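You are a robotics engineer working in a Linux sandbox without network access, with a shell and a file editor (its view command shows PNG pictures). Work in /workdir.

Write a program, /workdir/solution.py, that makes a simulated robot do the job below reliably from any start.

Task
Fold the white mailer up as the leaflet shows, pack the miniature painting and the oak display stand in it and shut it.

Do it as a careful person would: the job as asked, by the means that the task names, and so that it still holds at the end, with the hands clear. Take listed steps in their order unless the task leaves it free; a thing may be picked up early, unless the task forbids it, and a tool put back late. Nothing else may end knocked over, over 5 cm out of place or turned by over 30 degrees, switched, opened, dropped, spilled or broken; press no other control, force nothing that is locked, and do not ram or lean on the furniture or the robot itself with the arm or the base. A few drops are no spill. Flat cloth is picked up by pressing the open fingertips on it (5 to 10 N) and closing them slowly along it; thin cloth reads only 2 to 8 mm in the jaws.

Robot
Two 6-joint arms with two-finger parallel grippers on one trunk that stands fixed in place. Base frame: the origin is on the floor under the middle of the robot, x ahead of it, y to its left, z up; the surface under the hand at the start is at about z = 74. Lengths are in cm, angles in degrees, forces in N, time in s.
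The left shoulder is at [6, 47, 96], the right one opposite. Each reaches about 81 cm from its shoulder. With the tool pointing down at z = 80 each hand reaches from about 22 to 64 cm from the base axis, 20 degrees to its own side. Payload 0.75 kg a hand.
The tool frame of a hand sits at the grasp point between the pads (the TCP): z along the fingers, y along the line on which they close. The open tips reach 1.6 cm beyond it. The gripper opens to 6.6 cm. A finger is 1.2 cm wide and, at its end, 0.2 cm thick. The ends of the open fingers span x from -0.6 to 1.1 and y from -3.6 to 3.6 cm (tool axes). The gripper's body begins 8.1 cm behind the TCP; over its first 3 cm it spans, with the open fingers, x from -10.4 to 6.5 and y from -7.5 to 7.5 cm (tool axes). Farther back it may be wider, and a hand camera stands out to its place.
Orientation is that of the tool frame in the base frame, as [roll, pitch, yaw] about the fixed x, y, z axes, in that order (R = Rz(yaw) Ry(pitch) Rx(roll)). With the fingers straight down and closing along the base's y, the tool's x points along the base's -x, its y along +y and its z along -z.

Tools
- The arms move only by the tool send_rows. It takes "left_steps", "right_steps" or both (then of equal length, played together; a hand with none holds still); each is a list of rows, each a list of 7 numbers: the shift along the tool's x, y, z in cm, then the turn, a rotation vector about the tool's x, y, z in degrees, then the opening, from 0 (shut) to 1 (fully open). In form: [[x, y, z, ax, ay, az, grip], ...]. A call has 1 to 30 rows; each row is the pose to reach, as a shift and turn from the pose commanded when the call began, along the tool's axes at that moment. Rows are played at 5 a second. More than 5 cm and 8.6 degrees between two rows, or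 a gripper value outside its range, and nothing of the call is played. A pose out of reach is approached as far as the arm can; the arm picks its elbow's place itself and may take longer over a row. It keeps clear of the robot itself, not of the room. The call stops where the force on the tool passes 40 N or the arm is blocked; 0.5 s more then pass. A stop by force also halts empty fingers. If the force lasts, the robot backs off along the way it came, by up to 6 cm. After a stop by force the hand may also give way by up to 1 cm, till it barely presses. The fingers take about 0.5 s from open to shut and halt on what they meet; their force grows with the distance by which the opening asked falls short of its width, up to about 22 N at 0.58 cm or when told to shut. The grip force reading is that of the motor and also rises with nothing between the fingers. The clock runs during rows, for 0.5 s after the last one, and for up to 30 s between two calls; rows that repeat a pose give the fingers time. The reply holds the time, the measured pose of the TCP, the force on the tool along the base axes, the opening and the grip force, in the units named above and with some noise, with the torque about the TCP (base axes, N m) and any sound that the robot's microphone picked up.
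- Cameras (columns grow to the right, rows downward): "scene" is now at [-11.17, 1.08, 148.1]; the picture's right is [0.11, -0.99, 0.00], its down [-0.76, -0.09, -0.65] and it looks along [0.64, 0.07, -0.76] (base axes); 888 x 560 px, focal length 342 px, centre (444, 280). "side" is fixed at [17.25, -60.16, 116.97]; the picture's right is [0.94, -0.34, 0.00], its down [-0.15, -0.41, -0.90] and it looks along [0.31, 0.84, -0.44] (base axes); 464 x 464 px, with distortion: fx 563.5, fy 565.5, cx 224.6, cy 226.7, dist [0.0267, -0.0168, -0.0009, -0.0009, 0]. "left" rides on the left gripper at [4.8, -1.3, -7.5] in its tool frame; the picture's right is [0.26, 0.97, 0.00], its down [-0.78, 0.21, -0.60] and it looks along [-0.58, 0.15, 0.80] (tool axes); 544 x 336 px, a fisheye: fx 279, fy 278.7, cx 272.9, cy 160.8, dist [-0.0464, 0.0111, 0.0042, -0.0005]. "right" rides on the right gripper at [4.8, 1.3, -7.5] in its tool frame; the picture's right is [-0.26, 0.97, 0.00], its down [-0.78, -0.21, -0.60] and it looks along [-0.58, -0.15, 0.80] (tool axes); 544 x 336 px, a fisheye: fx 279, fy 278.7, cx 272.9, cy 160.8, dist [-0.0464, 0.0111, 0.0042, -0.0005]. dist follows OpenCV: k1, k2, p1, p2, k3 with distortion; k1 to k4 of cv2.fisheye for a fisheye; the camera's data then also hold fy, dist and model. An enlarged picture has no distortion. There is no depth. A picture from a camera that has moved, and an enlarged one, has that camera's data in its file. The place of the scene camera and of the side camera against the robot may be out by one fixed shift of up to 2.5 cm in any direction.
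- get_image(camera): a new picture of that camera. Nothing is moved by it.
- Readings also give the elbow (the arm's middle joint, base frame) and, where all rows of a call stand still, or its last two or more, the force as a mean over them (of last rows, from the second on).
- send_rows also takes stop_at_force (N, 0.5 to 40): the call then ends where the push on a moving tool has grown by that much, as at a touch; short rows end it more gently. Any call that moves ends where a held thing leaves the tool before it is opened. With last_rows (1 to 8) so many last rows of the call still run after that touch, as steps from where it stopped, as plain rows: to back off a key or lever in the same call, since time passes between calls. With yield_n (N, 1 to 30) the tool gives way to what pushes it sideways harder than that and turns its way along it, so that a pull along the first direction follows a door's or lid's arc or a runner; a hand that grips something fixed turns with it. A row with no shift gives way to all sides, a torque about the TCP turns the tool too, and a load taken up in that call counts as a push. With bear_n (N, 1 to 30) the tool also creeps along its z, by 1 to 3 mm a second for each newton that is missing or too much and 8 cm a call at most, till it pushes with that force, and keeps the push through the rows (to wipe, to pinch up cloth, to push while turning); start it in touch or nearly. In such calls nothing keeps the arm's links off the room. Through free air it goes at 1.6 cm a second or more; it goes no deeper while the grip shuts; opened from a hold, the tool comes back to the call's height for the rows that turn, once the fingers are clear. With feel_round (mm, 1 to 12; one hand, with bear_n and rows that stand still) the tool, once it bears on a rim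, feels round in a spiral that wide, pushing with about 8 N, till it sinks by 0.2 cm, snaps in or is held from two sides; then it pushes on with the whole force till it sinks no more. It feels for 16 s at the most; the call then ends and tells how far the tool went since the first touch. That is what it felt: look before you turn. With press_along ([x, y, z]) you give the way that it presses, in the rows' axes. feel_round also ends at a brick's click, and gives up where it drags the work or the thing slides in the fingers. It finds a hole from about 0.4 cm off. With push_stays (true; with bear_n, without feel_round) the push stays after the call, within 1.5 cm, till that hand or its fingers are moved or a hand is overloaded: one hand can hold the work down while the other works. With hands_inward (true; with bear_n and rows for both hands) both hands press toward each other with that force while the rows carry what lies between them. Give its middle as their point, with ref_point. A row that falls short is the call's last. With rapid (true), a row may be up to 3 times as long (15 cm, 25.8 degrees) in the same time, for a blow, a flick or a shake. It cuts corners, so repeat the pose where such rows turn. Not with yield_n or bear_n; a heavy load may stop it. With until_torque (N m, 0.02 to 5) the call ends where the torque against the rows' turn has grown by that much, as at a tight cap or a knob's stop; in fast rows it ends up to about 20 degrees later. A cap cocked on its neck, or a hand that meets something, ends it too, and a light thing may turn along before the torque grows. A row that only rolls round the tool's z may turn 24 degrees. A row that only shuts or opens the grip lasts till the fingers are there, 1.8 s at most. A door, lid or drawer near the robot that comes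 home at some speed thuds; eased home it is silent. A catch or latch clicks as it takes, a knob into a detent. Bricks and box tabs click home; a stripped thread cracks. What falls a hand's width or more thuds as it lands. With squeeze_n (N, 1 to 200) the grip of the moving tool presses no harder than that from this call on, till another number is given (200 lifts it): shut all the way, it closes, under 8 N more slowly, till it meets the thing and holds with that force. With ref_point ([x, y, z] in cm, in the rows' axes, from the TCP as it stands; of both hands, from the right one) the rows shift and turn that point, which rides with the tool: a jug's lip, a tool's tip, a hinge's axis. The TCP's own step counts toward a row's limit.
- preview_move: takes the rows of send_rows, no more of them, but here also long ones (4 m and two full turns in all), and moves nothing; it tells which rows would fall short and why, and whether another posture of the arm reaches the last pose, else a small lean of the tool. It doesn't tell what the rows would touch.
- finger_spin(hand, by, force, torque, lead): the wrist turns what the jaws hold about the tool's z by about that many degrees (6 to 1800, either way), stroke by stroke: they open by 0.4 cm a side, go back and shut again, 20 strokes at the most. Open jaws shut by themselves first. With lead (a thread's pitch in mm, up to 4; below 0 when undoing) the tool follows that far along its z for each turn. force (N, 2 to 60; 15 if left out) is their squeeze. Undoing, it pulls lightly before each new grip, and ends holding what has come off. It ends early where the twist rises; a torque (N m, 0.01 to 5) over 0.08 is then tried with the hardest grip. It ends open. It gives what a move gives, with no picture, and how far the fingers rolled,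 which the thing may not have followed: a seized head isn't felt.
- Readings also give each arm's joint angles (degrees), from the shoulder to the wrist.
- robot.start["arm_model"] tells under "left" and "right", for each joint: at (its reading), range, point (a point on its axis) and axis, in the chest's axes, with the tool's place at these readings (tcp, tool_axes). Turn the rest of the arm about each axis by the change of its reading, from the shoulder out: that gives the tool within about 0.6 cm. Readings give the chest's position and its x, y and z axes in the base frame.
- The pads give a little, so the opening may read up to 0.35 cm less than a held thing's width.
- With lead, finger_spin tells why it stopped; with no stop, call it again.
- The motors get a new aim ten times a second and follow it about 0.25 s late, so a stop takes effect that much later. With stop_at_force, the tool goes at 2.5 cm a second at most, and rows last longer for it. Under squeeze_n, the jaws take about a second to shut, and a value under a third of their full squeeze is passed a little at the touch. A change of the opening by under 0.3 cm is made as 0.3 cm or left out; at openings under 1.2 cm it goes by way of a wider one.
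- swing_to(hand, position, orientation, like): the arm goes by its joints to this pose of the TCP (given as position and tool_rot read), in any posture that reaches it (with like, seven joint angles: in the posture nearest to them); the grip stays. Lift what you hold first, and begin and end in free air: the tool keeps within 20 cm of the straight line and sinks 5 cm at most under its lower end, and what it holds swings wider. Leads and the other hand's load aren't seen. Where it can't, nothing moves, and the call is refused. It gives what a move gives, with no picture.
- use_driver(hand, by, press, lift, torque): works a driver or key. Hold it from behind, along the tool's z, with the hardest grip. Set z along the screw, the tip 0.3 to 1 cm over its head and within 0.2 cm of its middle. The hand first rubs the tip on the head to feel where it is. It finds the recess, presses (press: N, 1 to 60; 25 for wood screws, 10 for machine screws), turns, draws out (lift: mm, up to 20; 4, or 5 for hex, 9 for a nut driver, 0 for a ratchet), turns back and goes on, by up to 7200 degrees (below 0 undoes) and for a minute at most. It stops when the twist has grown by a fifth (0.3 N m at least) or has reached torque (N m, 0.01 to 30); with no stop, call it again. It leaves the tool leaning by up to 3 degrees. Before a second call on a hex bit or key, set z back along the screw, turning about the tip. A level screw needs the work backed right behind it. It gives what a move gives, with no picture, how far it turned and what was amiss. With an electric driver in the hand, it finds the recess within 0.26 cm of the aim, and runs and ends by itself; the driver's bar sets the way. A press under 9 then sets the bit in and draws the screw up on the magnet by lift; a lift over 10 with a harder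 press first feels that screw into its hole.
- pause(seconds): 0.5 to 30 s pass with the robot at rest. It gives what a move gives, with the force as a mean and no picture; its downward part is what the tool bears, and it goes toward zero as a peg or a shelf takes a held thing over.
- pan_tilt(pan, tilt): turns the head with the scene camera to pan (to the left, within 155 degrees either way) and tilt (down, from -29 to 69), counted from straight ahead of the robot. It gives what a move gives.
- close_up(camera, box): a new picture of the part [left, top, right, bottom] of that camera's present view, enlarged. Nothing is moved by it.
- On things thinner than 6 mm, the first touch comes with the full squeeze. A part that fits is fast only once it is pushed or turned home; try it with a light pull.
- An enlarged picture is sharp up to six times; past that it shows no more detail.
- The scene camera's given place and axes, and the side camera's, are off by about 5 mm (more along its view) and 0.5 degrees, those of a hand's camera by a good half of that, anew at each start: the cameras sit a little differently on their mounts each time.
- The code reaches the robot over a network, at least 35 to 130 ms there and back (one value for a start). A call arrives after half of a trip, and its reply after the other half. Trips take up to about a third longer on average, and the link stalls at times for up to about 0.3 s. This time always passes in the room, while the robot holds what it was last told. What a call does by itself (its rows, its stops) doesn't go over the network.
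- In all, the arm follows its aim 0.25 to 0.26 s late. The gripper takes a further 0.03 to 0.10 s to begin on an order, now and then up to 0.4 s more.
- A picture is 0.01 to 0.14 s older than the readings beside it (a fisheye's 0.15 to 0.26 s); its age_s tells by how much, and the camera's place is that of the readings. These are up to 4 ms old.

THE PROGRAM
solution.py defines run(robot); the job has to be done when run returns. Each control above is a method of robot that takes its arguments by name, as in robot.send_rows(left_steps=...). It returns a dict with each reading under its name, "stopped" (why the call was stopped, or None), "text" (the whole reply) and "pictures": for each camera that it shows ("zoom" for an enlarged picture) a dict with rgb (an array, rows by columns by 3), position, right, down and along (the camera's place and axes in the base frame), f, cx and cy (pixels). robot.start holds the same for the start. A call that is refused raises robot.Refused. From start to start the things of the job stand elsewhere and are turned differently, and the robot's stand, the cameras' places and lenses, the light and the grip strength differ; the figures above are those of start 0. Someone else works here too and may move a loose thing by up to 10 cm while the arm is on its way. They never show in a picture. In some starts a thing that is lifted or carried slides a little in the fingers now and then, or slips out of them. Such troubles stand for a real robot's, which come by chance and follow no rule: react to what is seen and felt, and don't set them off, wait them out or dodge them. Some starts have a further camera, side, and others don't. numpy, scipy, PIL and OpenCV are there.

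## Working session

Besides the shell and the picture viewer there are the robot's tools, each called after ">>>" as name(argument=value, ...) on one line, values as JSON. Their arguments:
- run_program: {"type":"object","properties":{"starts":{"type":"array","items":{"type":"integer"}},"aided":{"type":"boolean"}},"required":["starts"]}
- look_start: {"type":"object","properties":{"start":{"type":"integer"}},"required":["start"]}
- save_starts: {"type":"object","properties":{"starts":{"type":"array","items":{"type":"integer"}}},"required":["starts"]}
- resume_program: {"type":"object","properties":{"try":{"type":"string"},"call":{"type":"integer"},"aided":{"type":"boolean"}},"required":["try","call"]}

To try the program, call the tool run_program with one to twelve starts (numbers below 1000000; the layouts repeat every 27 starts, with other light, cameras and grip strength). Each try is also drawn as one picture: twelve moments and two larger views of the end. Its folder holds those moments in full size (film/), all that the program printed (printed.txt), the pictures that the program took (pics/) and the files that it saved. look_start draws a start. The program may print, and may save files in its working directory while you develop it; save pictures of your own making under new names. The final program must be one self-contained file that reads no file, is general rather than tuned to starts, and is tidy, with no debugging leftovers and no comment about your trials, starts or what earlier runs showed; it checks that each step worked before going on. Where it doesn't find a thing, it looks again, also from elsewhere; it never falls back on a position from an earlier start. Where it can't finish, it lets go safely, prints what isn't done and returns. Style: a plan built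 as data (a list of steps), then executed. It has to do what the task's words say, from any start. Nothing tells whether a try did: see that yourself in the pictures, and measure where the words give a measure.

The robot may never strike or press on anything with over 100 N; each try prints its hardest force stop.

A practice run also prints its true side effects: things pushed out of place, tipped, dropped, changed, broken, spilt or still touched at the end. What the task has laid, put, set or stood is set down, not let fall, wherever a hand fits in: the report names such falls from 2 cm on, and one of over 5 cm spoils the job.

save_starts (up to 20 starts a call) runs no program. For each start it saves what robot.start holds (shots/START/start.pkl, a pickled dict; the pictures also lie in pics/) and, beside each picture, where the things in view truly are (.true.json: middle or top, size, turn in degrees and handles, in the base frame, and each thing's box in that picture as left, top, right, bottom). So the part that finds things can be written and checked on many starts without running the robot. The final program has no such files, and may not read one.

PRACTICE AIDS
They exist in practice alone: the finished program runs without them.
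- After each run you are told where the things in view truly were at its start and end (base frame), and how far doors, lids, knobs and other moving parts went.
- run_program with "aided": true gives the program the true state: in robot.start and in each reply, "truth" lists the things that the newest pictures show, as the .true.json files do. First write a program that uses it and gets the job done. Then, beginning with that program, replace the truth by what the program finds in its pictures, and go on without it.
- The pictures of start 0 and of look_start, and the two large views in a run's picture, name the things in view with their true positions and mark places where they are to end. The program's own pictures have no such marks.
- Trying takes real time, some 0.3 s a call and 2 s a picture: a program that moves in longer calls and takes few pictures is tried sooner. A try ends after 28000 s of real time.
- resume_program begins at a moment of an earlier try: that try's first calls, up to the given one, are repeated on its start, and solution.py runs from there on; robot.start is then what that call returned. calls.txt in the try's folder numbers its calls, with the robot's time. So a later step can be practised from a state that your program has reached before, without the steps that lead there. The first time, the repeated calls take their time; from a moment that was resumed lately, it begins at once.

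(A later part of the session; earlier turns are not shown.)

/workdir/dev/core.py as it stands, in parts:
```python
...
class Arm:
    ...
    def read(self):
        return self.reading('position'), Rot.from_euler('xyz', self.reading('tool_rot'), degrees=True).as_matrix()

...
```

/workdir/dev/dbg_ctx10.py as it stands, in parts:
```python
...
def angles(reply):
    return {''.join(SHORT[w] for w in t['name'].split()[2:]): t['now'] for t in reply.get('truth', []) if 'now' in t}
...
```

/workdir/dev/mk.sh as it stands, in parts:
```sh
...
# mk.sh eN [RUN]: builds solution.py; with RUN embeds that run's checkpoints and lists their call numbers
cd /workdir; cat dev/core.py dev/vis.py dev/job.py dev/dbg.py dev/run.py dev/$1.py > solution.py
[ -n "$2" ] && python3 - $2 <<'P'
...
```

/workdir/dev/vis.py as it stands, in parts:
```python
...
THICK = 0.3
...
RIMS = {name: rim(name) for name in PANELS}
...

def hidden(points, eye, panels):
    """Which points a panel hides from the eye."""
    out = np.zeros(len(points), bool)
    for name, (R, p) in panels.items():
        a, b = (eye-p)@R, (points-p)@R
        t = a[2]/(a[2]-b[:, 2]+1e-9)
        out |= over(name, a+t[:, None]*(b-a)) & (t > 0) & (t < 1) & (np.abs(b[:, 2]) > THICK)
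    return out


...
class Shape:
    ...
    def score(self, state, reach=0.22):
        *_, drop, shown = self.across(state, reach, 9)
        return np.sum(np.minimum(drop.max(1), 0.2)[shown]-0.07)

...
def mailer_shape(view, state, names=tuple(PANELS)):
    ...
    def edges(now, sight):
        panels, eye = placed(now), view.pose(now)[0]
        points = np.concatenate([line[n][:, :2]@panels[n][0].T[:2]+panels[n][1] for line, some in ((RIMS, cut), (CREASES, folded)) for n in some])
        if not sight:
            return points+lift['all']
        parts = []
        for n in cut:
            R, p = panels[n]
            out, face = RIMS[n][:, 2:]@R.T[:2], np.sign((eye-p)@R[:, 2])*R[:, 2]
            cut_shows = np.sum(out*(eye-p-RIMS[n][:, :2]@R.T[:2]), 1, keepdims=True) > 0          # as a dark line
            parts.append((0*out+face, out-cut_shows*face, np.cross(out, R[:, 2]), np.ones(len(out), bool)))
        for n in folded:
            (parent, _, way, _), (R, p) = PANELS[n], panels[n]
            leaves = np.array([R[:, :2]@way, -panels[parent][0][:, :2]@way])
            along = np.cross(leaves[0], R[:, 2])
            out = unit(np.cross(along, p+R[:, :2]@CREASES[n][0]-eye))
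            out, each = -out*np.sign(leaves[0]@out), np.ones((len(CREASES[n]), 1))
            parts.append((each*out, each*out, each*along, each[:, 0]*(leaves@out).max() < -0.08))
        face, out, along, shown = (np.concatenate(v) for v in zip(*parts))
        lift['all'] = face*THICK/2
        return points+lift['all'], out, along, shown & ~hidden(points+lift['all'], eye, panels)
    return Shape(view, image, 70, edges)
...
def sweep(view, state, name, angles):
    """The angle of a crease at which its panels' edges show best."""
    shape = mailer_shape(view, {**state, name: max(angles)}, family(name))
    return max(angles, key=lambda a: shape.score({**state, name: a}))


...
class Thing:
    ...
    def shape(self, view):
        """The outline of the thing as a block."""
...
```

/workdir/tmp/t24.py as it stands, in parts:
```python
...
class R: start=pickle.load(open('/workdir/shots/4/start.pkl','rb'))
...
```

View /workdir/tmp/a.png

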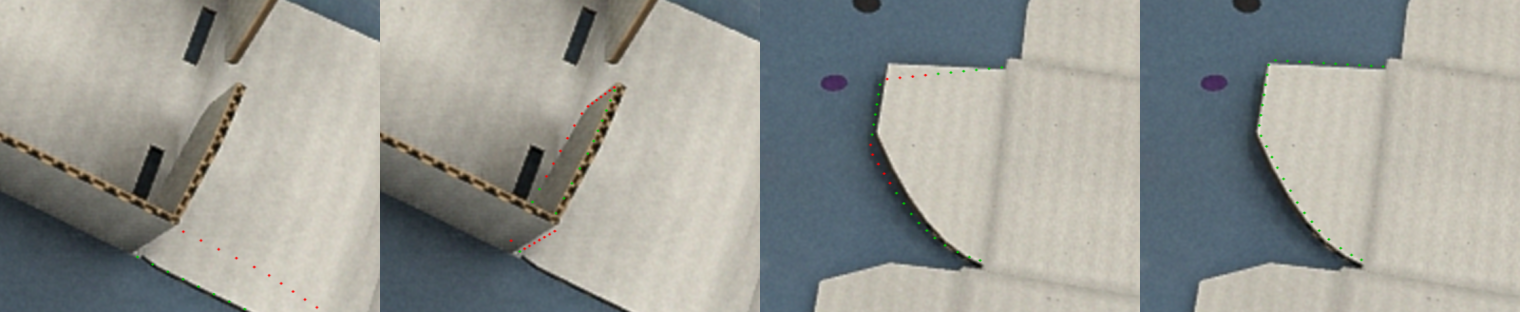

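```bash
cd /workdir; python3 - <<'E'
s=open('dev/vis.py').read()
s=s.replace('''def hidden(points, eye, panels):
    """Which points a panel hides from the eye."""''','''def hidden(points, eye, panels, dark):
    """Which edge points the eye cannot make out: a panel hides them, or they are not dark and have a white panel behind them."""''')
s=s.replace("& (t > 0) & (t < 1) & (np.abs(b[:, 2]) > THICK)","& (t > 0) & ((t < 1) | ~dark) & (np.abs(b[:, 2]) > THICK)")
s=s.replace('''            cut_shows = np.sum(out*(eye-p-RIMS[n][:, :2]@R.T[:2]), 1, keepdims=True) > 0          # as a dark line
            parts.append((0*out+face, out-cut_shows*face, np.cross(out, R[:, 2]), np.ones(len(out), bool)))
''','''            ray = eye-p-RIMS[n][:, :2]@R.T[:2]
            dark = np.sum(out*ray, 1) > 0.25*np.linalg.norm(ray, axis=1)                          # the cut face shows
            parts.append((0*out+face, out-dark[:, None]*face, np.cross(out, R[:, 2]), np.ones(len(out), bool), dark))
''')
s=s.replace('''each*along, each[:, 0]*(leaves@out).max() < -0.08))
        face, out, along, shown = (''','''each*along, each[:, 0]*(leaves@out).max() < -0.08, each[:, 0] < 0))
        face, out, along, shown, dark = (''')
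s=s.replace("shown & ~hidden(points+lift['all'], eye, panels)","shown & ~hidden(points+lift['all'], eye, panels, dark)")
s=s.replace('''    return max(angles, key=lambda a: shape.score({**state, name: a}))
''','''    scores = np.array([shape.score({**state, name: a}) for a in angles])
    return angles[(scores > scores.max()-0.3) & (np.abs(angles-angles[scores.argmax()]) < 15)].mean()
''')
open('dev/vis.py','w').write(s)
E
python3 tmp/t24.py | tail -n +6 | awk '/<<</ || /fe/ || NR%6==0'
```

```text
037/4/154 1 280 0.66 [ 0.1 -0.2 -0.4] f80+1 lw17-6 <<<
038/4/236 1 295 0.76 [-0.1  0.2  0.1] f71+1 b73+1 rfe89-0 rbe85-1 
038/4/259 1 294 0.80 [-0.1  0.2  0.1] f73+1 b71+2 rfe89-1 rbe85-1 lfe82+0 lbe81+0 
039/4/272 1 309 0.80 [-0.1  0.1 -0.6] f73+1 b83+1 rfe89-1 rbe85-1 lfe82+0 lbe81+1 
043/4/316 1 316 0.83 [-0.1  0.2 -0.3] f80+1 b83+1 rfe89-1 rbe81-1 lfe66+1 lbe81+0 
044/4/007 1 354 0.93 [ 0.  0. -0.] li0-0 ri0+1 
044/4/153 1 284 0.67 [ 0.1 -0.1  0.2] f81+1 lw14-6 <<<
044/4/208 1 315 0.74 [-0.   0.2 -0.3] b83-0 f80+0 
044/4/231 1 304 0.78 [-0.   0.2 -0.2] f72+0 b71+2 rfe85-0 rbe84-1 
044/4/254 1 300 0.82 [-0.1  0.2 -0.2] f72+1 b72+2 rfe85-0 rbe84-1 lfe84+0 lbe80+0 
053/4/380 1 192 0.83 [0.  0.2 0.1] l0-1 t0+1 lw14+1 rw0+3 
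054/4/428 1 154 0.65 [-0.   0.2 -0.5] l2-1 t49+1 lw40-1 rw37+0 
055/4/450 0 0 0.00 [-0.2 -0.1 -1.7] l2-3 t43-6 lw95+3 rw82-6 <<<
056/4/364 1 177 0.78 [ 0.1  0.3 -0.5] l0-0 t0-5 lw14-3 rw0+0 <<<
059/1/043 1 408 0.99 [-0. -0. -0.] li0-0 ri0-0 
059/5/043 1 332 0.81 [-0. -0. -0.] li0+0 ri0+0 
059/6/178 1 318 0.74 [ 0.1 -0.1  0.6] f71+0 lw13-3 
059/6/255 1 246 0.67 [ 0.   0.1 -0.3] f64+0 b70+1 rfe85+1 rbe83-0 
```

```bash
cd /workdir; ls -la . dev; wc -l dev/*.py; cat dev/core.py
```

```text
.:
total 304
drwxr-xr-x  9 agent agent   4096 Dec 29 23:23 .
drwxr-xr-x 22 root  root    4096 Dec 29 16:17 ..
drwxr-xr-x  2 agent agent   4096 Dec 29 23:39 __pycache__
drwxr-xr-x  2 agent agent   4096 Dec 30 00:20 dev
drwxr-xr-x  2 agent agent   4096 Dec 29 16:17 pics
drwxr-xr-x 64 agent agent   4096 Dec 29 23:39 runs
drwxr-xr-x 28 agent agent   4096 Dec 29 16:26 shots
-rw-r--r--  1 agent agent 260590 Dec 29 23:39 solution.py
drwxr-xr-x  3 agent agent   4096 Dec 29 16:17 start0
drwxr-xr-x  2 agent agent   4096 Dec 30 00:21 tmp

dev:
total 324
drwxr-xr-x 2 agent agent  4096 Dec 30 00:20 .
drwxr-xr-x 9 agent agent  4096 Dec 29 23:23 ..
-rw-r--r-- 1 agent agent 15702 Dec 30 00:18 core.py
-rw-r--r-- 1 agent agent 12125 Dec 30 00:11 core_ctx10.py
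-rw-r--r-- 1 agent agent  7705 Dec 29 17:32 core_old.py
-rw-r--r-- 1 agent agent  4241 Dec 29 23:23 dbg.py
-rw-r--r-- 1 agent agent  4241 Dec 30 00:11 dbg_ctx10.py
-rw-r--r-- 1 agent agent   968 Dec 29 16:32 e1.py
-rw-r--r-- 1 agent agent   771 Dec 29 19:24 e10.py
-rw-r--r-- 1 agent agent   658 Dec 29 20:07 e11.py
-rw-r--r-- 1 agent agent   584 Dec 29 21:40 e12.py
-rw-r--r-- 1 agent agent  1273 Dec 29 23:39 e13.py
-rw-r--r-- 1 agent agent  2260 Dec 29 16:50 e2.py
-rw-r--r-- 1 agent agent  2490 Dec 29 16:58 e3.py
-rw-r--r-- 1 agent agent  2078 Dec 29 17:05 e4.py
-rw-r--r-- 1 agent agent  2848 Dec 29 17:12 e5.py
-rw-r--r-- 1 agent agent  1305 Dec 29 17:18 e6.py
-rw-r--r-- 1 agent agent  2452 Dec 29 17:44 e7.py
-rw-r--r-- 1 agent agent  3535 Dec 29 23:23 e8.py
-rw-r--r-- 1 agent agent  1419 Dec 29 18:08 e9.py
-rw-r--r-- 1 agent agent  7835 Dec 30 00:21 eyes.py
-rw-r--r-- 1 agent agent 34187 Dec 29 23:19 job.py
-rw-r--r-- 1 agent agent 34187 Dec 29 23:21 job_ctx10.py
-rw-r--r-- 1 agent agent 24933 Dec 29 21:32 job_ctx7.py
-rw-r--r-- 1 agent agent 25045 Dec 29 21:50 job_ctx8.py
-rw-r--r-- 1 agent agent  6899 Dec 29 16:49 lib0.py
-rwxr-xr-x 1 agent agent   794 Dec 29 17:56 mk.sh
-rw-r--r-- 1 agent agent  6726 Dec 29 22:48 mock.py
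-rw-r--r-- 1 agent agent  5612 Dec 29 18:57 opt.py
-rw-r--r-- 1 agent agent  1183 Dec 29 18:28 q.py
-rw-r--r-- 1 agent agent  1585 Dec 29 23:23 run.py
-rw-r--r-- 1 agent agent  1013 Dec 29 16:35 sheet.py
-rw-r--r-- 1 agent agent  1282 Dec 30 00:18 tools.py
-rw-r--r-- 1 agent agent 17914 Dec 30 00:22 vis.py
-rw-r--r-- 1 agent agent 11621 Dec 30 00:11 vis_ctx10.py
   352 dev/core.py
   251 dev/core_ctx10.py
   134 dev/core_old.py
    71 dev/dbg.py
    71 dev/dbg_ctx10.py
    19 dev/e1.py
    12 dev/e10.py
    11 dev/e11.py
    10 dev/e12.py
    18 dev/e13.py
    34 dev/e2.py
    38 dev/e3.py
    36 dev/e4.py
    51 dev/e5.py
    21 dev/e6.py
    38 dev/e7.py
    37 dev/e8.py
    19 dev/e9.py
   141 dev/eyes.py
   495 dev/job.py
   495 dev/job_ctx10.py
   373 dev/job_ctx7.py
   376 dev/job_ctx8.py
   115 dev/lib0.py
    90 dev/mock.py
    68 dev/opt.py
    14 dev/q.py
    25 dev/run.py
    16 dev/sheet.py
    20 dev/tools.py
   342 dev/vis.py
   200 dev/vis_ctx10.py
  3993 total
"""Folds the white mailer as its leaflet shows, packs the painting and the stand, and shuts the lid.

Card springs back, so each crease is bent past its goal and held there for a while. The mailer is tracked as a model of hinged
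panels whose edges are laid on the pictures; the same fits tell the errors of the cameras and of the arms' joints.
The mailer's frame has its origin on the table under the middle of its floor, X to the right and Y toward the lid.
"""
import re
import warnings
from dataclasses import dataclass, field, replace
from itertools import product
from typing import Callable

import cv2
import numpy as np
from scipy.spatial.transform import Rotation as Rot

warnings.filterwarnings('ignore', message='Gimbal lock')
HANDS = ('left', 'right')
SIDE = {'left': -1, 'right': 1}
OTHER = {'left': 'right', 'right': 'left'}
TABLE = 74.0
X, Y, UP = np.eye(3)
PLACE = ('x', 'y', 'yaw')
CAMERA = ('cam x', 'cam y', 'cam z', 'cam rx', 'cam ry', 'cam rz')


class Failed(Exception):
    """A move or a look that did not work out."""


# ---------------------------------------------------------------- geometry
def sind(a):
    return np.sin(np.radians(a))


def cosd(a):
    return np.cos(np.radians(a))


def unit(v):
    return np.array(v, float)/np.linalg.norm(v)


def rot(axis, deg):
    c, s = cosd(deg), sind(deg)
    return np.array({'x': [[1, 0, 0], [0, c, -s], [0, s, c]], 'y': [[c, 0, s], [0, 1, 0], [-s, 0, c]], 'z': [[c, -s, 0], [s, c, 0], [0, 0, 1]]}[axis])


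def rotvec(R):
    return np.degrees(Rot.from_matrix(R).as_rotvec())


def turn(v):
    return Rot.from_rotvec(np.radians(v)).as_matrix()


def blend(A, B, f):
    return A@turn(f*rotvec(A.T@B))


def frame(z, x):
    """Tool axes with the fingers along z and the tool's x as near to x as can be."""
    z = unit(z)
    x = unit(np.array(x, float)-z*(np.array(x, float)@z))
    return np.column_stack([x, np.cross(z, x), z])


def pose(s, outward, backward, spin):
    """Tool axes, in the mailer's frame, for a hand that leans to side s and to the lid; spin turns the tool's x from that side to the lid."""
    z = unit([-s*np.tan(np.radians(outward)), -np.tan(np.radians(backward)), -1])
    return turn(np.degrees(np.arccos(-z[2]))*unit(np.cross(-UP, z)+1e-9))@frame(-UP, [s*cosd(spin), sind(spin), 0])


# ---------------------------------------------------------------- the arms
SHOULDER = {'left': np.array([6., 47, 96]), 'right': np.array([6., -47, 96])}
UPPER, FORE, HAND, CRANK = 30.594, 30.0, 19.97, 11.31
LOW, HIGH = np.array([-175, -104, 13, -174, -104, -174.]), np.array([175, 69.7, 177, 174, 125, 174.])
LAG = np.array([0.17, 1.0, 0.45, 0.2, 0.27, 0.25])            # degrees that friction holds each joint back
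SAG = np.array([0, 0.025, 0.015, 0.09, 0.07, 0])              # degrees per cm of the hand's lever
STIFF = np.array([250, 300, 780, 100, 400, 30.])              # N cm per degree
TIP = np.array([0.33, 0, 1.62])                               # between the fingers' ends, in the tool frame
OPEN = 6.6
BODY = np.array([*product((-3.2, 3.2), (-7.5, 7.5), (-7.2, -10.2)), *product((-10.4, 6.5), (-2.5, 2.5), (-9.4, -14)),
                 *product((-3, 3), (-3, 3), (-23,))])         # corners of the hand, in the tool frame
FURNITURE = np.array([[(-99, -99, 0), (17, 99, 83.3)], [(-99, -99, 0), (99, -36, 91)], [(-99, 61, 0), (99, 99, 200)],
                      [(63, -10, 0), (99, 32, 100)], [(-99, -99, 0), (99, 99, TABLE)]])     # own plate, counter, wall, leaflet, table


def ik(hand, p, R, near=None):
    """Joint angles for a pose of the TCP, or None."""
    s, w = SIDE[hand], p-HAND*R[:, 2]-SHOULDER[hand]
    d = np.linalg.norm(w)
    if d >= UPPER+FORE:
        return None
    swivel, tilt = np.degrees([np.arctan2(w[1], w[0]), np.arctan2(np.hypot(w[0], w[1]), w[2])])
    a, b = (np.degrees(np.arccos((u*u+d*d-v*v)/(2*u*d))) for u, v in ((UPPER, FORE), (FORE, UPPER)))
    M = (rot('z', swivel)@rot('y', tilt+b)).T@R
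    wrist = np.degrees([s*np.arctan2(M[1, 2], M[0, 2]), np.arccos(np.clip(M[2, 2], -1, 1)), s*np.arctan2(M[2, 1], -M[2, 0])])
    q = np.array([s*swivel, tilt-a-CRANK, a+b+CRANK, *wrist])
    if near is None:
        return q
    return min(((v-near+180) % 360-180+near for v in (q, flip(q))), key=lambda v: np.abs(v-near).sum())


def flip(q):
    """The same pose with the wrist bent the other way."""
    return (q*[1, 1, 1, 1, -1, 1]+[180, 180, 180, 0, 180, 0]) % 360-180


def within(q):
    return q is not None and bool(np.all(q >= LOW) and np.all(q <= HIGH))


def chain(hand, q):
    """The TCP, the tool's axes, and a point and the axis of every joint."""
    s, shoulder = SIDE[hand], SHOULDER[hand]
    base = rot('z', s*q[0])
    fore = base@rot('y', q[1]+q[2])
    rolled = fore@rot('z', s*q[3])
    R = rolled@rot('y', q[4])@rot('z', s*q[5])
    elbow = shoulder+UPPER*(base@rot('y', q[1]+CRANK))[:, 2]
    wrist = elbow+FORE*fore[:, 2]
    return (wrist+HAND*R[:, 2], R, np.array([shoulder, shoulder, elbow, wrist, wrist, wrist]),
            np.array([s*UP, base[:, 1], base[:, 1], s*fore[:, 2], rolled[:, 1], s*R[:, 2]]))


@dataclass
class Aim:
    """Where a hand is to be: at is the end of the finger on the tool's side (-1 or 1; 0 for between the two)."""
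    at: np.ndarray
    R: np.ndarray
    gap: float = OPEN
    side: int = 0
    push: np.ndarray = field(default_factory=lambda: np.zeros(3))     # the force that it is to bear with
    bite: float = 0.                                                  # how much narrower than gap the jaws are told to go

    def tip(self, side=0):
        return self.at+self.R[:, 1]*(side-self.side)*self.gap/2

    def shifted(self, by, **changes):
        return replace(self, at=self.at+by, **changes)

    def eased(self, **changes):
        return replace(self, push=np.zeros(3), **changes)

    def outline(self):
        """Points on the edges of the finger that is meant, or of both."""
        b = np.arange(0, 5.8, 0.15)
        return np.concatenate([np.column_stack([x, s*y, -b])@self.R.T+self.tip(s) for s in ([self.side] if self.side else [-1, 1])
                               for x in (-0.52-0.32*b, 0.52+0.19*b) for y in (0.08*b, 0.1+0.45*b)])

    def toward(self, goal, f):
        at, gap, push, bite = (a+f*(b-a) for a, b in ((self.tip(goal.side), goal.at), (self.gap, goal.gap), (self.push, goal.push), (self.bite, goal.bite)))
        return Aim(at, blend(self.R, goal.R, f), gap, goal.side, push, bite)


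class Arm:
    """One arm's readings, and what is known of their errors."""

    def __init__(self, rig, name):
        self.rig, self.name = rig, name
        self.offset = np.zeros(6)                                     # from the read to the true joint angles
        self.trail = np.array([-LAG, LAG])                            # what a joint trails by, going up and going down
        self.command, self.aim = (*self.read(), self.gap/OPEN), self.now()

    def reading(self, what):
        return np.array(self.rig.last[f'{self.name}_{what}'], float)

    def read(self):
        return self.reading('position'), Rot.from_euler('xyz', self.reading('tool_rot'), degrees=True).as_matrix()

    @property
    def gap(self):
        return float(self.reading('finger_gap'))

    @property
    def squeeze(self):
        return float(self.reading('gripper_force'))

    def joints(self):
        raw = np.delete(self.reading('joint angles'), 2)
        q = ik(self.name, *self.read(), raw)
        return raw if q is None or np.abs(q-raw).max() > 1.5 else q

    def now(self):
        p, R = chain(self.name, self.joints()+self.offset)[:2]
        return Aim(p+R@TIP, R, self.gap)

    def miss(self, aim):
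        return aim.at-self.now().tip(aim.side)

    def solve(self, aim, near=None):
        q = ik(self.name, aim.tip()-aim.R@TIP, aim.R, near)
        return None if q is None else q-self.offset

    def reach(self, aim, near=None):
        q = self.solve(aim, near)
        if not within(q):
            raise Failed(f'the {self.name} hand cannot reach {aim.at.round(1)}')
        return q

    def cramp(self, aim):
        """0 for an easy pose; more the nearer it is to the end of a joint's range or to the furniture."""
        q = self.solve(aim)
        if not within(q):
            return np.inf
        body = (aim.tip()+(BODY-TIP)@aim.R.T)[:, None]
        clear = np.maximum(FURNITURE[:, 0]-body, body-FURNITURE[:, 1]).max(2).min(0)
        room = np.array([*np.minimum(q-LOW, HIGH-q)/15, (q[2]-CRANK)/50, q[4]/25, *clear/3.5])
        return np.sum(np.clip(1-room, 0, None)**2)

    def row(self, aim, q, way):
        """The pose and grip to command so that the soft joints, going this way, end up at q."""
        _, R, points, axes = chain(self.name, q)
        weight, load = (np.sum(np.cross(at-points, force)*axes, 1) for at, force in ((points[3]+9*R[:, 2]-R[:, 0], -UP), (aim.at, aim.push)))
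        trail = SAG*weight+self.trail[0]*(1+way)/2+self.trail[1]*(1-way)/2
        return (*chain(self.name, np.clip(q-trail+load/STIFF, LOW, HIGH))[:2], np.clip((aim.gap-aim.bite)/OPEN, 0, 1))

    def rows(self, aims):
        """The rows for some aims, the joint angles at the last, and the way that each joint goes there."""
        q, rows = self.joints(), []
        for aim in aims:
            last, q = q, self.reach(aim, q)
            way = np.clip((q-last)/0.1, -1, 1)
            rows.append(self.row(aim, q, way))
        return rows, q, way


class Rig:
    """Moves the two arms."""

    def __init__(self, robot):
        self.robot, self.last, self.clicks = robot, robot.start, 0
        self.arms = {name: Arm(self, name) for name in HANDS}

    def call(self, control, **arguments):
        try:
            reply = getattr(self.robot, control)(**arguments)
        except self.robot.Refused as refusal:
            raise Failed(f'{control} was refused: {refusal}') from None
        if 'left_position' in reply:
            self.last = reply
            self.clicks += reply['text'].count('click')
        return reply

    def wait(self, seconds):
        self.call('pause', seconds=seconds)

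    def swing_joints(self, arm, p, R, like):
        self.call('swing_to', hand=arm.name, position=p.tolist(), orientation=Rot.from_matrix(R).as_euler('xyz', degrees=True).tolist(),
                  like=np.insert(like, 2, 0).tolist())
        arm.command = p, R, arm.command[2]

    def swing(self, hand, aim, flipped=False):
        """Goes to an aim joint by joint; flipped bends the wrist the other way."""
        arm = self.arms[hand]
        q = arm.reach(aim)
        if flipped:
            q = arm.reach(aim, flip(q))
        self.swing_joints(arm, *arm.row(aim, q, 0)[:2], q)
        arm.aim = arm.aim.eased(at=aim.tip(), R=aim.R, side=0)
        if self.last['stopped']:
            self.halt(self.last['stopped'])

    def anchor(self):
        """A stop, or a high force, puts the measured pose in place of the commanded one: this commands it anew."""
        for arm in self.arms.values():
            try:
                self.swing_joints(arm, *arm.command[:2], arm.joints())
            except Failed:
                arm.command = (*arm.read(), arm.command[2])

    def halt(self, why):
        for arm in self.arms.values():
            arm.aim = replace(arm.now(), bite=arm.aim.bite)
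            arm.command = arm.row(arm.aim, arm.joints(), 0)
        self.anchor()
        raise Failed(why)

    def send(self, rows, **options):
        """Plays each arm's rows, with further ones between any that lie too far apart."""
        done = {arm: [arm.command] for arm in rows}
        while next(iter(rows.values())):
            if any(np.linalg.norm(r[0][0]-done[arm][-1][0]) > 4.8 or np.linalg.norm(rotvec(done[arm][-1][1].T@r[0][1])) > 8.3
                   for arm, r in rows.items()):
                for arm, r in rows.items():
                    p, R, _ = done[arm][-1]
                    r.insert(0, ((p+r[0][0])/2, blend(R, r[0][1], 0.5), r[0][2]))
            else:
                for arm, r in rows.items():
                    done[arm].append(r.pop(0))
        first, end = 1, len(next(iter(done.values())))
        while first < end:
            last, steps = min(first+30, end), {}
            for arm, r in done.items():
                p0, R0, _ = arm.command
                steps[arm.name+'_steps'] = [[*((p-p0)@R0).tolist(), *rotvec(R0.T@R).tolist(), float(grip)] for p, R, grip in r[first:last]]
            stopped = self.call('send_rows', **steps, **options)['stopped']
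            slack = re.search(r'row (\d+).*held thing left', stopped or '')      # card that eases between the fingers counts as such
            if slack:
                last = min(first+int(slack[1]), last)
            elif stopped or 'out of reach' in self.last['text']:
                self.halt(stopped or 'a pose is out of reach')
            for arm, r in done.items():
                arm.command = r[last-1]
            if slack or any(np.linalg.norm(arm.reading('contact_force')) > 38 for arm in self.arms.values()):
                self.anchor()
            first = last

    def move(self, ways, step=2., spin=5., hold=0, free=False, **options):
        """Takes each hand named in ways through its aims, in step with the other. A free move also shows how the joints trail."""
        ways = {self.arms[hand]: way if isinstance(way, list) else [way] for hand, way in ways.items()}
        aims = {arm: [arm.aim] for arm in ways}
        for i in range(max(map(len, ways.values()))):
            legs = {arm: (aims[arm][-1], way[min(i, len(way)-1)]) for arm, way in ways.items()}
            n = int(np.ceil(max(max(np.linalg.norm(b.at-a.tip(b.side))/step, np.linalg.norm(rotvec(a.R.T@b.R))/spin,
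                                    np.linalg.norm(b.push-a.push)/10, abs(b.side*(b.gap-a.gap))/0.6, 0.1) for a, b in legs.values())))
            for arm, (a, b) in legs.items():
                aims[arm] += [a.toward(b, (k+1)/n) for k in range(n)]
        plans, before = {arm: arm.rows(aims[arm][1:]) for arm in ways}, {arm: arm.joints() for arm in ways}
        self.send({arm: rows+rows[-1:]*hold for arm, (rows, _, _) in plans.items()}, **options)
        for arm, (_, q, way) in plans.items():
            arm.aim = aims[arm][-1]
            for j in np.nonzero(free & (np.abs(way) == 1) & (np.abs(arm.joints()-before[arm]) > 0.3))[0]:
                arm.trail[int(way[j] < 0), j] += 0.4*np.clip(arm.joints()[j]-q[j], -0.5, 0.5)

    def travel(self, ways, **options):
        """A move through free air, on which the wrist rolls the way that its range allows."""
        paths = {hand: [] for hand in ways}
        for hand, way in ways.items():
            arm = self.arms[hand]
            start, q = arm.aim, arm.joints()
            for goal in way if isinstance(way, list) else [way]:
                end = arm.reach(goal)
                paths[hand] += [replace(start.toward(goal, f), R=chain(hand, q+f*(end-q)+arm.offset)[1]) for f in (0.25, 0.5, 0.75)]+[goal]
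                start, q = goal, end
        self.move(paths, step=4., spin=7.5, free=True, **options)

    def track(self, hand, aims):
        """Goes from aim to aim, and takes the miss at each into account for the next."""
        miss = np.zeros(3)
        for aim in aims:
            self.move({hand: aim.shifted(miss)}, step=0.6)
            miss += np.clip(0.7*self.arms[hand].miss(aim), -0.3, 0.3)

    def firm(self, hand):
        """Pushes on till the hand is where it was aimed."""
        arm = self.arms[hand]
        goal, way = arm.aim, unit(arm.aim.push)
        for _ in range(3):
            if arm.miss(goal)@way > 0.1:
                self.move({hand: arm.aim.shifted(min(arm.miss(goal)@way, 0.6)*way)})
```

```bash
cd /workdir; cat dev/vis.py
```

```text
# ---------------------------------------------------------------- the mailer's shape
THICK = 0.3


def cut_panels():
    """name: (parent, point on the crease, way out from the crease, cut edges), all in the flat blank's frame."""
    def arc(cx, cy, r, a, b, n=5):
        return [(cx+r*cosd(t), cy+r*sind(t)) for t in np.linspace(a, b, n)]
    ear = [(8.97, 5.95), (13.75, 5.95), (14.1, 6.3), (14.1, 9.75), (11.6, 11.2), (8.97, 11.37)]
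    inner = [(15.92, 5.4), (21.4, 5.07), (21.4, 4.05), (21.7, 3.95), (21.7, 2.0), (21.4, 1.9)]
    wing = [(8.18, 11.85), (9, 12), (10, 12.45), (11, 13.35), (12, 14.7), (13.1, 16.4), (13.1, 20.1), (8.18, 21.82)]
    tuck = [(7.7, 22.5), *arc(5.6, 25.7, 2.1, 0, 90)]
    panels = {
        'floor': (None, (0, 0), (0, 0), [[(-9.32, -5.65)], [(9.32, -5.65)], [(9.32, 5.65)], [(-9.32, 5.65)]]),
        'front': ('floor', (0, -5.65), (0, -1),
                  [[(8.97, -5.65)], [(8.97, -11.55), *arc(0, -11.55, 1.2, 0, 180), (-8.97, -11.55)], [(-8.97, -5.65)]]),
        'back': ('floor', (0, 5.65), (0, 1), [[(8.97, 5.65)], [(8.97, 11.55)], [(-8.97, 11.55)], [(-8.97, 5.65)]]),
        'lid': ('back', (0, 11.55), (0, 1), [[(8.18, 11.55)], [(8.18, 22.5)], [(-8.18, 22.5)], [(-8.18, 11.55)]]),
        'tuck': ('lid', (0, 22.5), (0, 1), [tuck+[(-x, y) for x, y in tuck[::-1]]])}
    for side, s in SIDE.items():
        for name, parent, crease, cuts in (
                ('front ear', 'front', 8.99, [[(x, -y) for x, y in ear]]),
                ('back ear', 'back', 8.99, [ear]),
                ('outer', 'floor', 9.32, [[(9.32, 5.8), (15.22, 5.8)], [(15.22, -5.8), (9.32, -5.8)]]),
                ('top', f'{side} outer', 15.22, [[(15.22, 5.4), (15.92, 5.4)], [(15.92, -5.4), (15.22, -5.4)]]),
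                ('inner', f'{side} top', 15.92, [inner+[(x, -y) for x, y in inner[::-1]]]),
                ('wing', 'lid', 8.18, [wing])):
            panels[f'{side} {name}'] = (parent, (s*crease, 0), (s, 0), [[(s*x, y) for x, y in cut] for cut in cuts])
    return panels


PANELS = cut_panels()
OUTLINES = {name: np.array([p for cut in cuts for p in cut], float) for name, (_, _, _, cuts) in PANELS.items()}


def rim(name, spacing=0.5):
    """Points along a panel's cut edges, and the way out of the panel at each."""
    x, y = OUTLINES[name].T
    sense = np.sign(np.sum(x*np.roll(y, -1)-y*np.roll(x, -1)))
    points = []
    for cut in PANELS[name][3]:
        for a, b in zip(np.array(cut[:-1]), np.array(cut[1:])):
            n, d = int(round(np.linalg.norm(b-a)/spacing)), unit(b-a)
            points += [(*(a+(b-a)*(i+0.5)/n), sense*d[1], -sense*d[0]) for i in range(n)]
    return np.array(points).reshape(-1, 4)


def crease_line(name, spacing=0.5):
    """Points along the crease by which a panel hangs on its parent."""
    _, at, way, _ = PANELS[name]
    corners = OUTLINES[name][np.abs((OUTLINES[name]-at)@way) < 0.1]
    return np.linspace(corners.min(0), corners.max(0), int(np.ptp(corners, axis=0).max()/spacing))[1:-1]


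RIMS = {name: rim(name) for name in PANELS}
CREASES = {name: crease_line(name) for name in PANELS if PANELS[name][0]}


def family(name):
    """A panel and all that hang on it."""
    return [name]+[n for child in PANELS if PANELS[child][0] == name for n in family(child)]


def placed(state):
    """Axes and origin of every panel, for a state with x, y, yaw and the creases' angles."""
    panels = {'floor': (rot('z', state['yaw']), np.array([state['x'], state['y'], TABLE+THICK/2]))}
    for name, (parent, at, way, _) in PANELS.items():
        if parent:
            (R, p), at, a = panels[parent], np.array([*at, 0.]), state.get(name, 0.)
            K = np.array([[0, 0, -way[0]], [0, 0, -way[1]], [way[0], way[1], 0]])
            fold = np.eye(3)+sind(a)*K+(1-cosd(a))*K@K
            panels[name] = (R@fold, p+R@(at-fold@at))
    return panels


def over(name, points):
    """Which points, given in a panel's own frame, lie over it."""
    a, b, x, y = OUTLINES[name], np.roll(OUTLINES[name], -1, 0), points[:, :1], points[:, 1:2]
    dx, dy = (b-a).T
    crossing = ((a[:, 1] > y) != (b[:, 1] > y)) & (x < a[:, 0]+(y-a[:, 1])*dx/np.where(dy, dy, 1))
    return crossing.sum(1) % 2 == 1


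def hidden(points, eye, panels, dark):
    """Which edge points the eye cannot make out: a panel hides them, or they are not dark and have a white panel behind them."""
    out = np.zeros(len(points), bool)
    for name, (R, p) in panels.items():
        a, b = (eye-p)@R, (points-p)@R
        t = a[2]/(a[2]-b[:, 2]+1e-9)
        out |= over(name, a+t[:, None]*(b-a)) & (t > 0) & ((t < 1) | ~dark) & (np.abs(b[:, 2]) > THICK)
    return out


# ---------------------------------------------------------------- pictures
class View:
    """A picture, with its camera turned about pivot and shifted from the place that is given for it."""

    def __init__(self, picture, pivot=np.zeros(3), shift=np.zeros(3), R=np.eye(3)):
        self.rgb = np.asarray(picture['rgb'])[..., :3].astype(np.float32)
        self.pivot = pivot+shift
        self.at = self.pivot+R@(np.array(picture['position'], float)-pivot)
        self.axes = R@Rot.from_matrix(np.column_stack([picture[k] for k in ('right', 'down', 'along')])).as_matrix()
        self.f = np.array([picture['f'], picture.get('fy') or picture['f']], float)
        self.centre = np.array([picture['cx'], picture['cy']], float)
        self.fisheye = picture['dist'] if 'fish' in str(picture.get('model')) else None

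    def pose(self, state):
        """The camera's place and axes, with the further errors that state may hold."""
        error = np.array([state.get(k, 0.) for k in CAMERA])
        R = turn(error[3:])
        return self.pivot+error[:3]+R@(self.at-self.pivot), R@self.axes

    def pixels(self, points, state={}):
        at, axes = self.pose(state)
        v = (np.asarray(points, float)-at)@axes
        if self.fisheye is None:
            scale = 1/np.maximum(v[..., 2], 1e-3)
        else:
            r = np.hypot(v[..., 0], v[..., 1])+1e-9
            t = np.arctan2(r, v[..., 2])
            scale = t*(1+sum(k*t**(2*i+2) for i, k in enumerate(self.fisheye)))/r
        return v[..., :2]*scale[..., None]*self.f+self.centre

    def inside(self, px, margin=3):
        return np.all((px > margin) & (px < np.array(self.rgb.shape[1::-1])-margin), axis=-1)

    def whiteness(self):
        return cv2.GaussianBlur(self.rgb[..., [0, 2]].min(2), (0, 0), 0.8)

    def darkness(self):
        return 255-2*cv2.GaussianBlur(np.minimum(self.rgb.max(2), 125), (0, 0), 0.8)

    def colour(self):
        """How much redder and bluer than the blue table each pixel is, against its green."""
        logs = np.log(cv2.GaussianBlur(self.rgb, (0, 0), 0.8)+10)
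        tint = logs[..., [0, 2]]-logs[..., 1:2]
        cool = (tint[..., 1]-tint[..., 0])*(self.rgb[..., 2] > 60)
        return np.moveaxis(tint-np.median(tint[cool > np.percentile(cool, 96)-0.12], axis=0), -1, 0)


def sample(image, px):
    px = (px-0.5).astype(np.float32)
    return cv2.remap(image, px[..., 0], px[..., 1], cv2.INTER_LINEAR, borderMode=cv2.BORDER_REPLICATE)


@dataclass
class Shape:
    """Something in a view that is lighter in image than floor and than its surround.

    edges(state, sight) gives points on its edges and, if sight is set, the way out of it and along the edge at each, and which show."""
    view: View
    image: np.ndarray
    floor: float
    edges: Callable

    def across(self, state, reach, n=41):
        """How the image drops along short lines across the edges."""
        view = self.view
        points, out, along, shown = self.edges(state, True)
        px = view.pixels(points, state)
        tangent = view.pixels(points+0.1*along, state)-px
        normal = tangent[:, ::-1]*[1, -1]/(np.linalg.norm(tangent, axis=1, keepdims=True)+1e-9)
        widen = np.sum((view.pixels(points+0.1*out, state)-px)*normal, 1)/0.1
        normal *= np.sign(widen)[:, None]
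        scale = view.f[0]/np.linalg.norm(points-view.pose(state)[0], axis=1)
        steps = np.linspace(-1, 1, n)*np.maximum(reach*scale, 3)[:, None]
        line = px[:, None]+steps[..., None]*normal[:, None]
        gap = np.maximum(1.2, 0.03*scale)[:, None, None]*normal[:, None]
        inner, outer = (sum(sample(self.image, line+s*gap+k*tangent[:, None]) for k in (-1.5, 0, 1.5))/3 for s in (-1, 1))
        drop = (inner-outer)/(inner+20)*(inner > self.floor)
        return px, normal, scale, steps, drop, shown & view.inside(px) & (np.abs(widen) > 0.12*scale)

    def score(self, state, reach=0.22):
        *_, drop, shown = self.across(state, reach, 9)
        return np.sum(np.minimum(drop.max(1), 0.2)[shown]-0.07)

    def snap(self, state, spread, reaches):
        """Moves the values named in spread (their likely errors) till the edges lie on those in the picture."""
        keys, sigma = list(spread), np.array(list(spread.values()), float)
        value = first = np.array([state.get(k, 0.) for k in keys])

        def at(values):
            return {**state, **dict(zip(keys, values))}

        def misses(values):
            now = at(values)
            return (np.sum((self.view.pixels(self.edges(now, False), now)-target)*normal, 1)/scale)[good]
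        for reach in reaches:
            px, normal, scale, steps, drop, shown = self.across(at(value), reach)
            n = drop.shape[1]
            best = np.argmax(drop*(1-0.3*np.linspace(-1, 1, n)**2), 1)
            peak = drop[np.arange(len(px)), best]
            weight = np.clip(drop-0.7*peak[:, None], 0, None)*(np.abs(np.arange(n)-best[:, None]) <= 6)+1e-12
            good = shown & (peak > 0.12) & (best > 0) & (best < n-1)
            target = px+((weight*steps).sum(1)/weight.sum(1))[:, None]*normal
            miss, step = misses(value), np.zeros(len(keys))
            slope = np.column_stack([(misses(value+d)-miss)/0.01 for d in np.diag(sigma*0.01)])
            for tolerance in reach*np.array([0.5, 0.3, 0.2, 0.2, 0.2]):
                w = 1/(1+((miss+slope@step)/tolerance)**2)**2/(3*tolerance)**2
                firmness = slope.T@(slope*w[:, None])+np.eye(len(keys))
                step = -np.linalg.solve(firmness, slope.T@(w*miss)+(value-first)/sigma)
            value = value+step*sigma
        hits = np.sum(np.abs(misses(value)) < 0.09)
        return Fit(at(value), np.linalg.inv(firmness)*np.outer(sigma, sigma), hits, hits/max(shown.sum(), 20))


@dataclass
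class Fit:
    state: dict
    doubt: np.ndarray           # covariance of the values that were moved
    hits: int                   # edge points that were found
    share: float                # the same, as a share of those that should show


def mailer_shape(view, state, names=tuple(PANELS)):
    """The cut edges of these panels, and those of their folded creases that stand out against the background."""
    walled = [f'{side} {part}' for side in SIDE if state.get(f'{side} top', 0) > 60 for part in ('front ear', 'back ear', 'inner')]
    cut = [n for n in names if n not in walled]
    folded = [n for n in cut if n in CREASES and state.get(n, 0) > 35]
    image, lift = view.whiteness(), {}

    def edges(now, sight):
        panels, eye = placed(now), view.pose(now)[0]
        points = np.concatenate([line[n][:, :2]@panels[n][0].T[:2]+panels[n][1] for line, some in ((RIMS, cut), (CREASES, folded)) for n in some])
        if not sight:
            return points+lift['all']
        parts = []
        for n in cut:
            R, p = panels[n]
            out, face = RIMS[n][:, 2:]@R.T[:2], np.sign((eye-p)@R[:, 2])*R[:, 2]
            ray = eye-p-RIMS[n][:, :2]@R.T[:2]
            dark = np.sum(out*ray, 1) > 0.25*np.linalg.norm(ray, axis=1)                          # the cut face shows
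            parts.append((0*out+face, out-dark[:, None]*face, np.cross(out, R[:, 2]), np.ones(len(out), bool), dark))
        for n in folded:
            (parent, _, way, _), (R, p) = PANELS[n], panels[n]
            leaves = np.array([R[:, :2]@way, -panels[parent][0][:, :2]@way])
            along = np.cross(leaves[0], R[:, 2])
            out = unit(np.cross(along, p+R[:, :2]@CREASES[n][0]-eye))
            out, each = -out*np.sign(leaves[0]@out), np.ones((len(CREASES[n]), 1))
            parts.append((each*out, each*out, each*along, each[:, 0]*(leaves@out).max() < -0.08, each[:, 0] < 0))
        face, out, along, shown, dark = (np.concatenate(v) for v in zip(*parts))
        lift['all'] = face*THICK/2
        return points+lift['all'], out, along, shown & ~hidden(points+lift['all'], eye, panels, dark)
    return Shape(view, image, 70, edges)


def mailer_faces(state):
    return [OUTLINES[name]@R.T[:2]+p for name, (R, p) in placed(state).items()]


def sweep(view, state, name, angles):
    """The angle of a crease at which its panels' edges show best."""
    shape = mailer_shape(view, {**state, name: max(angles)}, family(name))
    scores = np.array([shape.score({**state, name: a}) for a in angles])
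    return angles[(scores > scores.max()-0.3) & (np.abs(angles-angles[scores.argmax()]) < 15)].mean()


def search(view, image, faces, state, reach, yaws, grain=0.3):
    """Where within reach a thing's outline best covers the light part of image. Gives its state and a score of up to 1."""
    eye, centre = view.at, np.array([state['x'], state['y']])

    def cast(yaw):
        return [eye[:2]+(f[:, :2]-eye[:2])*(eye[2]-TABLE)/(eye[2]-f[:, 2:])-centre for f in faces({**state, 'yaw': yaw})]
    size, n = int(max(np.abs(np.concatenate(cast(yaw))).max()+2.5 for yaw in yaws)/grain), int(reach/grain)
    x, y = np.meshgrid(*(c+grain*np.arange(-size-n, size+n+1) for c in centre))
    px = view.pixels(np.stack([x, y, 0*x+TABLE], -1))
    flat, best = (sample(image, px)*view.inside(px)).astype(np.float32), (state, -1)
    for yaw in yaws:
        mask = np.zeros((2*size+1, 2*size+1), np.uint8)
        for face in cast(yaw):
            cv2.fillPoly(mask, [np.round(face/grain+size).astype(np.int32)], 1)
        ring = cv2.dilate(mask, cv2.getStructuringElement(cv2.MORPH_ELLIPSE, (13, 13)))-mask
        _, score, _, at = cv2.minMaxLoc(cv2.matchTemplate(flat, (mask/mask.sum()-ring/ring.sum()).astype(np.float32), cv2.TM_CCORR))
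        if score > best[1]:
            best = {**state, 'x': centre[0]+grain*(at[0]-n), 'y': centre[1]+grain*(at[1]-n), 'yaw': yaw}, score
    return best


def card_pixels(view):
    """1 for white card, 0 for other things, and between the two where the dark robot hides the table."""
    red, _ = view.colour()
    return 0.5+(np.clip((0.13-np.abs(red-0.19))/0.07, 0, 1)-0.5)*np.clip((view.rgb.max(2)-70)/25, 0, 1)


def fit_fingers(view, tcp, R, gap):
    """How far the hand camera sits from its given place, in base axes, by the outline of the fingertips."""
    points, out, along = [], [], []
    for s in (-1, 1):
        near, far, back = np.array([0.85, s*gap/2, TIP[2]]), np.array([-0.19, s*gap/2, TIP[2]]), np.array([0.85, s*(gap/2+0.08), TIP[2]])
        flank, ridge = np.array([-0.32, s*0.08, -1]), np.array([0.19, s*0.47, -1])
        for a, b, way, n in ((0.8*near+0.2*far, 0.8*far+0.2*near, [0, 0, 1], 8), (far+0.3*flank, far+2.2*flank, [-1, -s, 0], 12),
                             (back+0.3*ridge, back+2.2*ridge, [1, s, 0], 12)):
            points, out, along = points+list(np.linspace(a, b, n)), out+[unit(way)]*n, along+[unit(b-a)]*n
    points, out, along = np.array(points)@R.T+tcp, np.array(out)@R.T, np.array(along)@R.T
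    shape = Shape(view, view.darkness(), 80, lambda now, sight: (points, out, along, True) if sight else points)
    shifts = np.stack(np.meshgrid(*[np.arange(-0.7, 0.71, 0.07)]*3), -1).reshape(-1, 1, 3)
    inner, outer = (sample(shape.image, view.pixels(points+s*0.12*out-shifts)) for s in (-1, 1))
    guess = dict(zip(CAMERA, shifts[np.argmax(np.minimum(inner-outer, 60).mean(1)), 0]))
    return shape.snap(guess, dict.fromkeys(guess, 0.3), (0.25, 0.12, 0.08))


# ---------------------------------------------------------------- the things to be packed
@dataclass
class Thing:
    name: str
    size: tuple                 # length, width, height
    blue: float                 # its colour, as View.colour gives it
    hand: str
    parking: tuple              # a place on the table, clear of the folding
    seat: tuple                 # its place in the mailer

    def pose(self, state):
        return (np.array([state['x'], state['y'], state.get('z', TABLE+self.size[2]/2)]),
                rot('z', state['yaw'])@rot('y', state.get('pitch', 0.))@rot('x', state.get('roll', 0.)))

    def faces(self, state):
        p, R = self.pose(state)
        square = np.array([[s, 1, 1, s, 1, -1, s, -1, -1, s, -1, 1] for s in (-1, 1)]).reshape(2, 4, 3)
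        return [p+np.roll(face, k, 1)*self.size/2@R.T for k in range(3) for face in square]

    def pixels(self, view):
        red, blue = view.colour()
        return np.clip((red-0.21)/0.07, 0, 1)*np.clip((0.33-np.abs(blue-self.blue))/0.1, 0, 1)

    def shape(self, view):
        """The outline of the thing as a block."""
        axes, size, ridges = np.eye(3), np.array(self.size), []
        for k, a, b in product(range(3), (-1, 1), (-1, 1)):
            one, other = a*axes[k-1], b*axes[k-2]
            ridges += [((one+other)*size/2+t*axes[k], one, other, axes[k]) for t in np.arange(0.2-size[k]/2, size[k]/2, 0.3)]
        local, one, other, along = np.array(ridges).transpose(1, 0, 2)

        def edges(now, sight):
            p, R = self.pose(now)
            if not sight:
                return p+local@R.T
            ray = (view.pose(now)[0]-p)@R-local
            facing = [np.sum(ray*normal, 1, keepdims=True) for normal in (one, other)]
            out = one*np.abs(facing[1])+other*np.abs(facing[0])
            return p+local@R.T, out/np.linalg.norm(out, axis=1, keepdims=True)@R.T, along@R.T, (facing[0]*facing[1])[:, 0] < 0
        return Shape(view, np.clip(50+250*view.colour()[0], 0, 130), 90, edges)
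```

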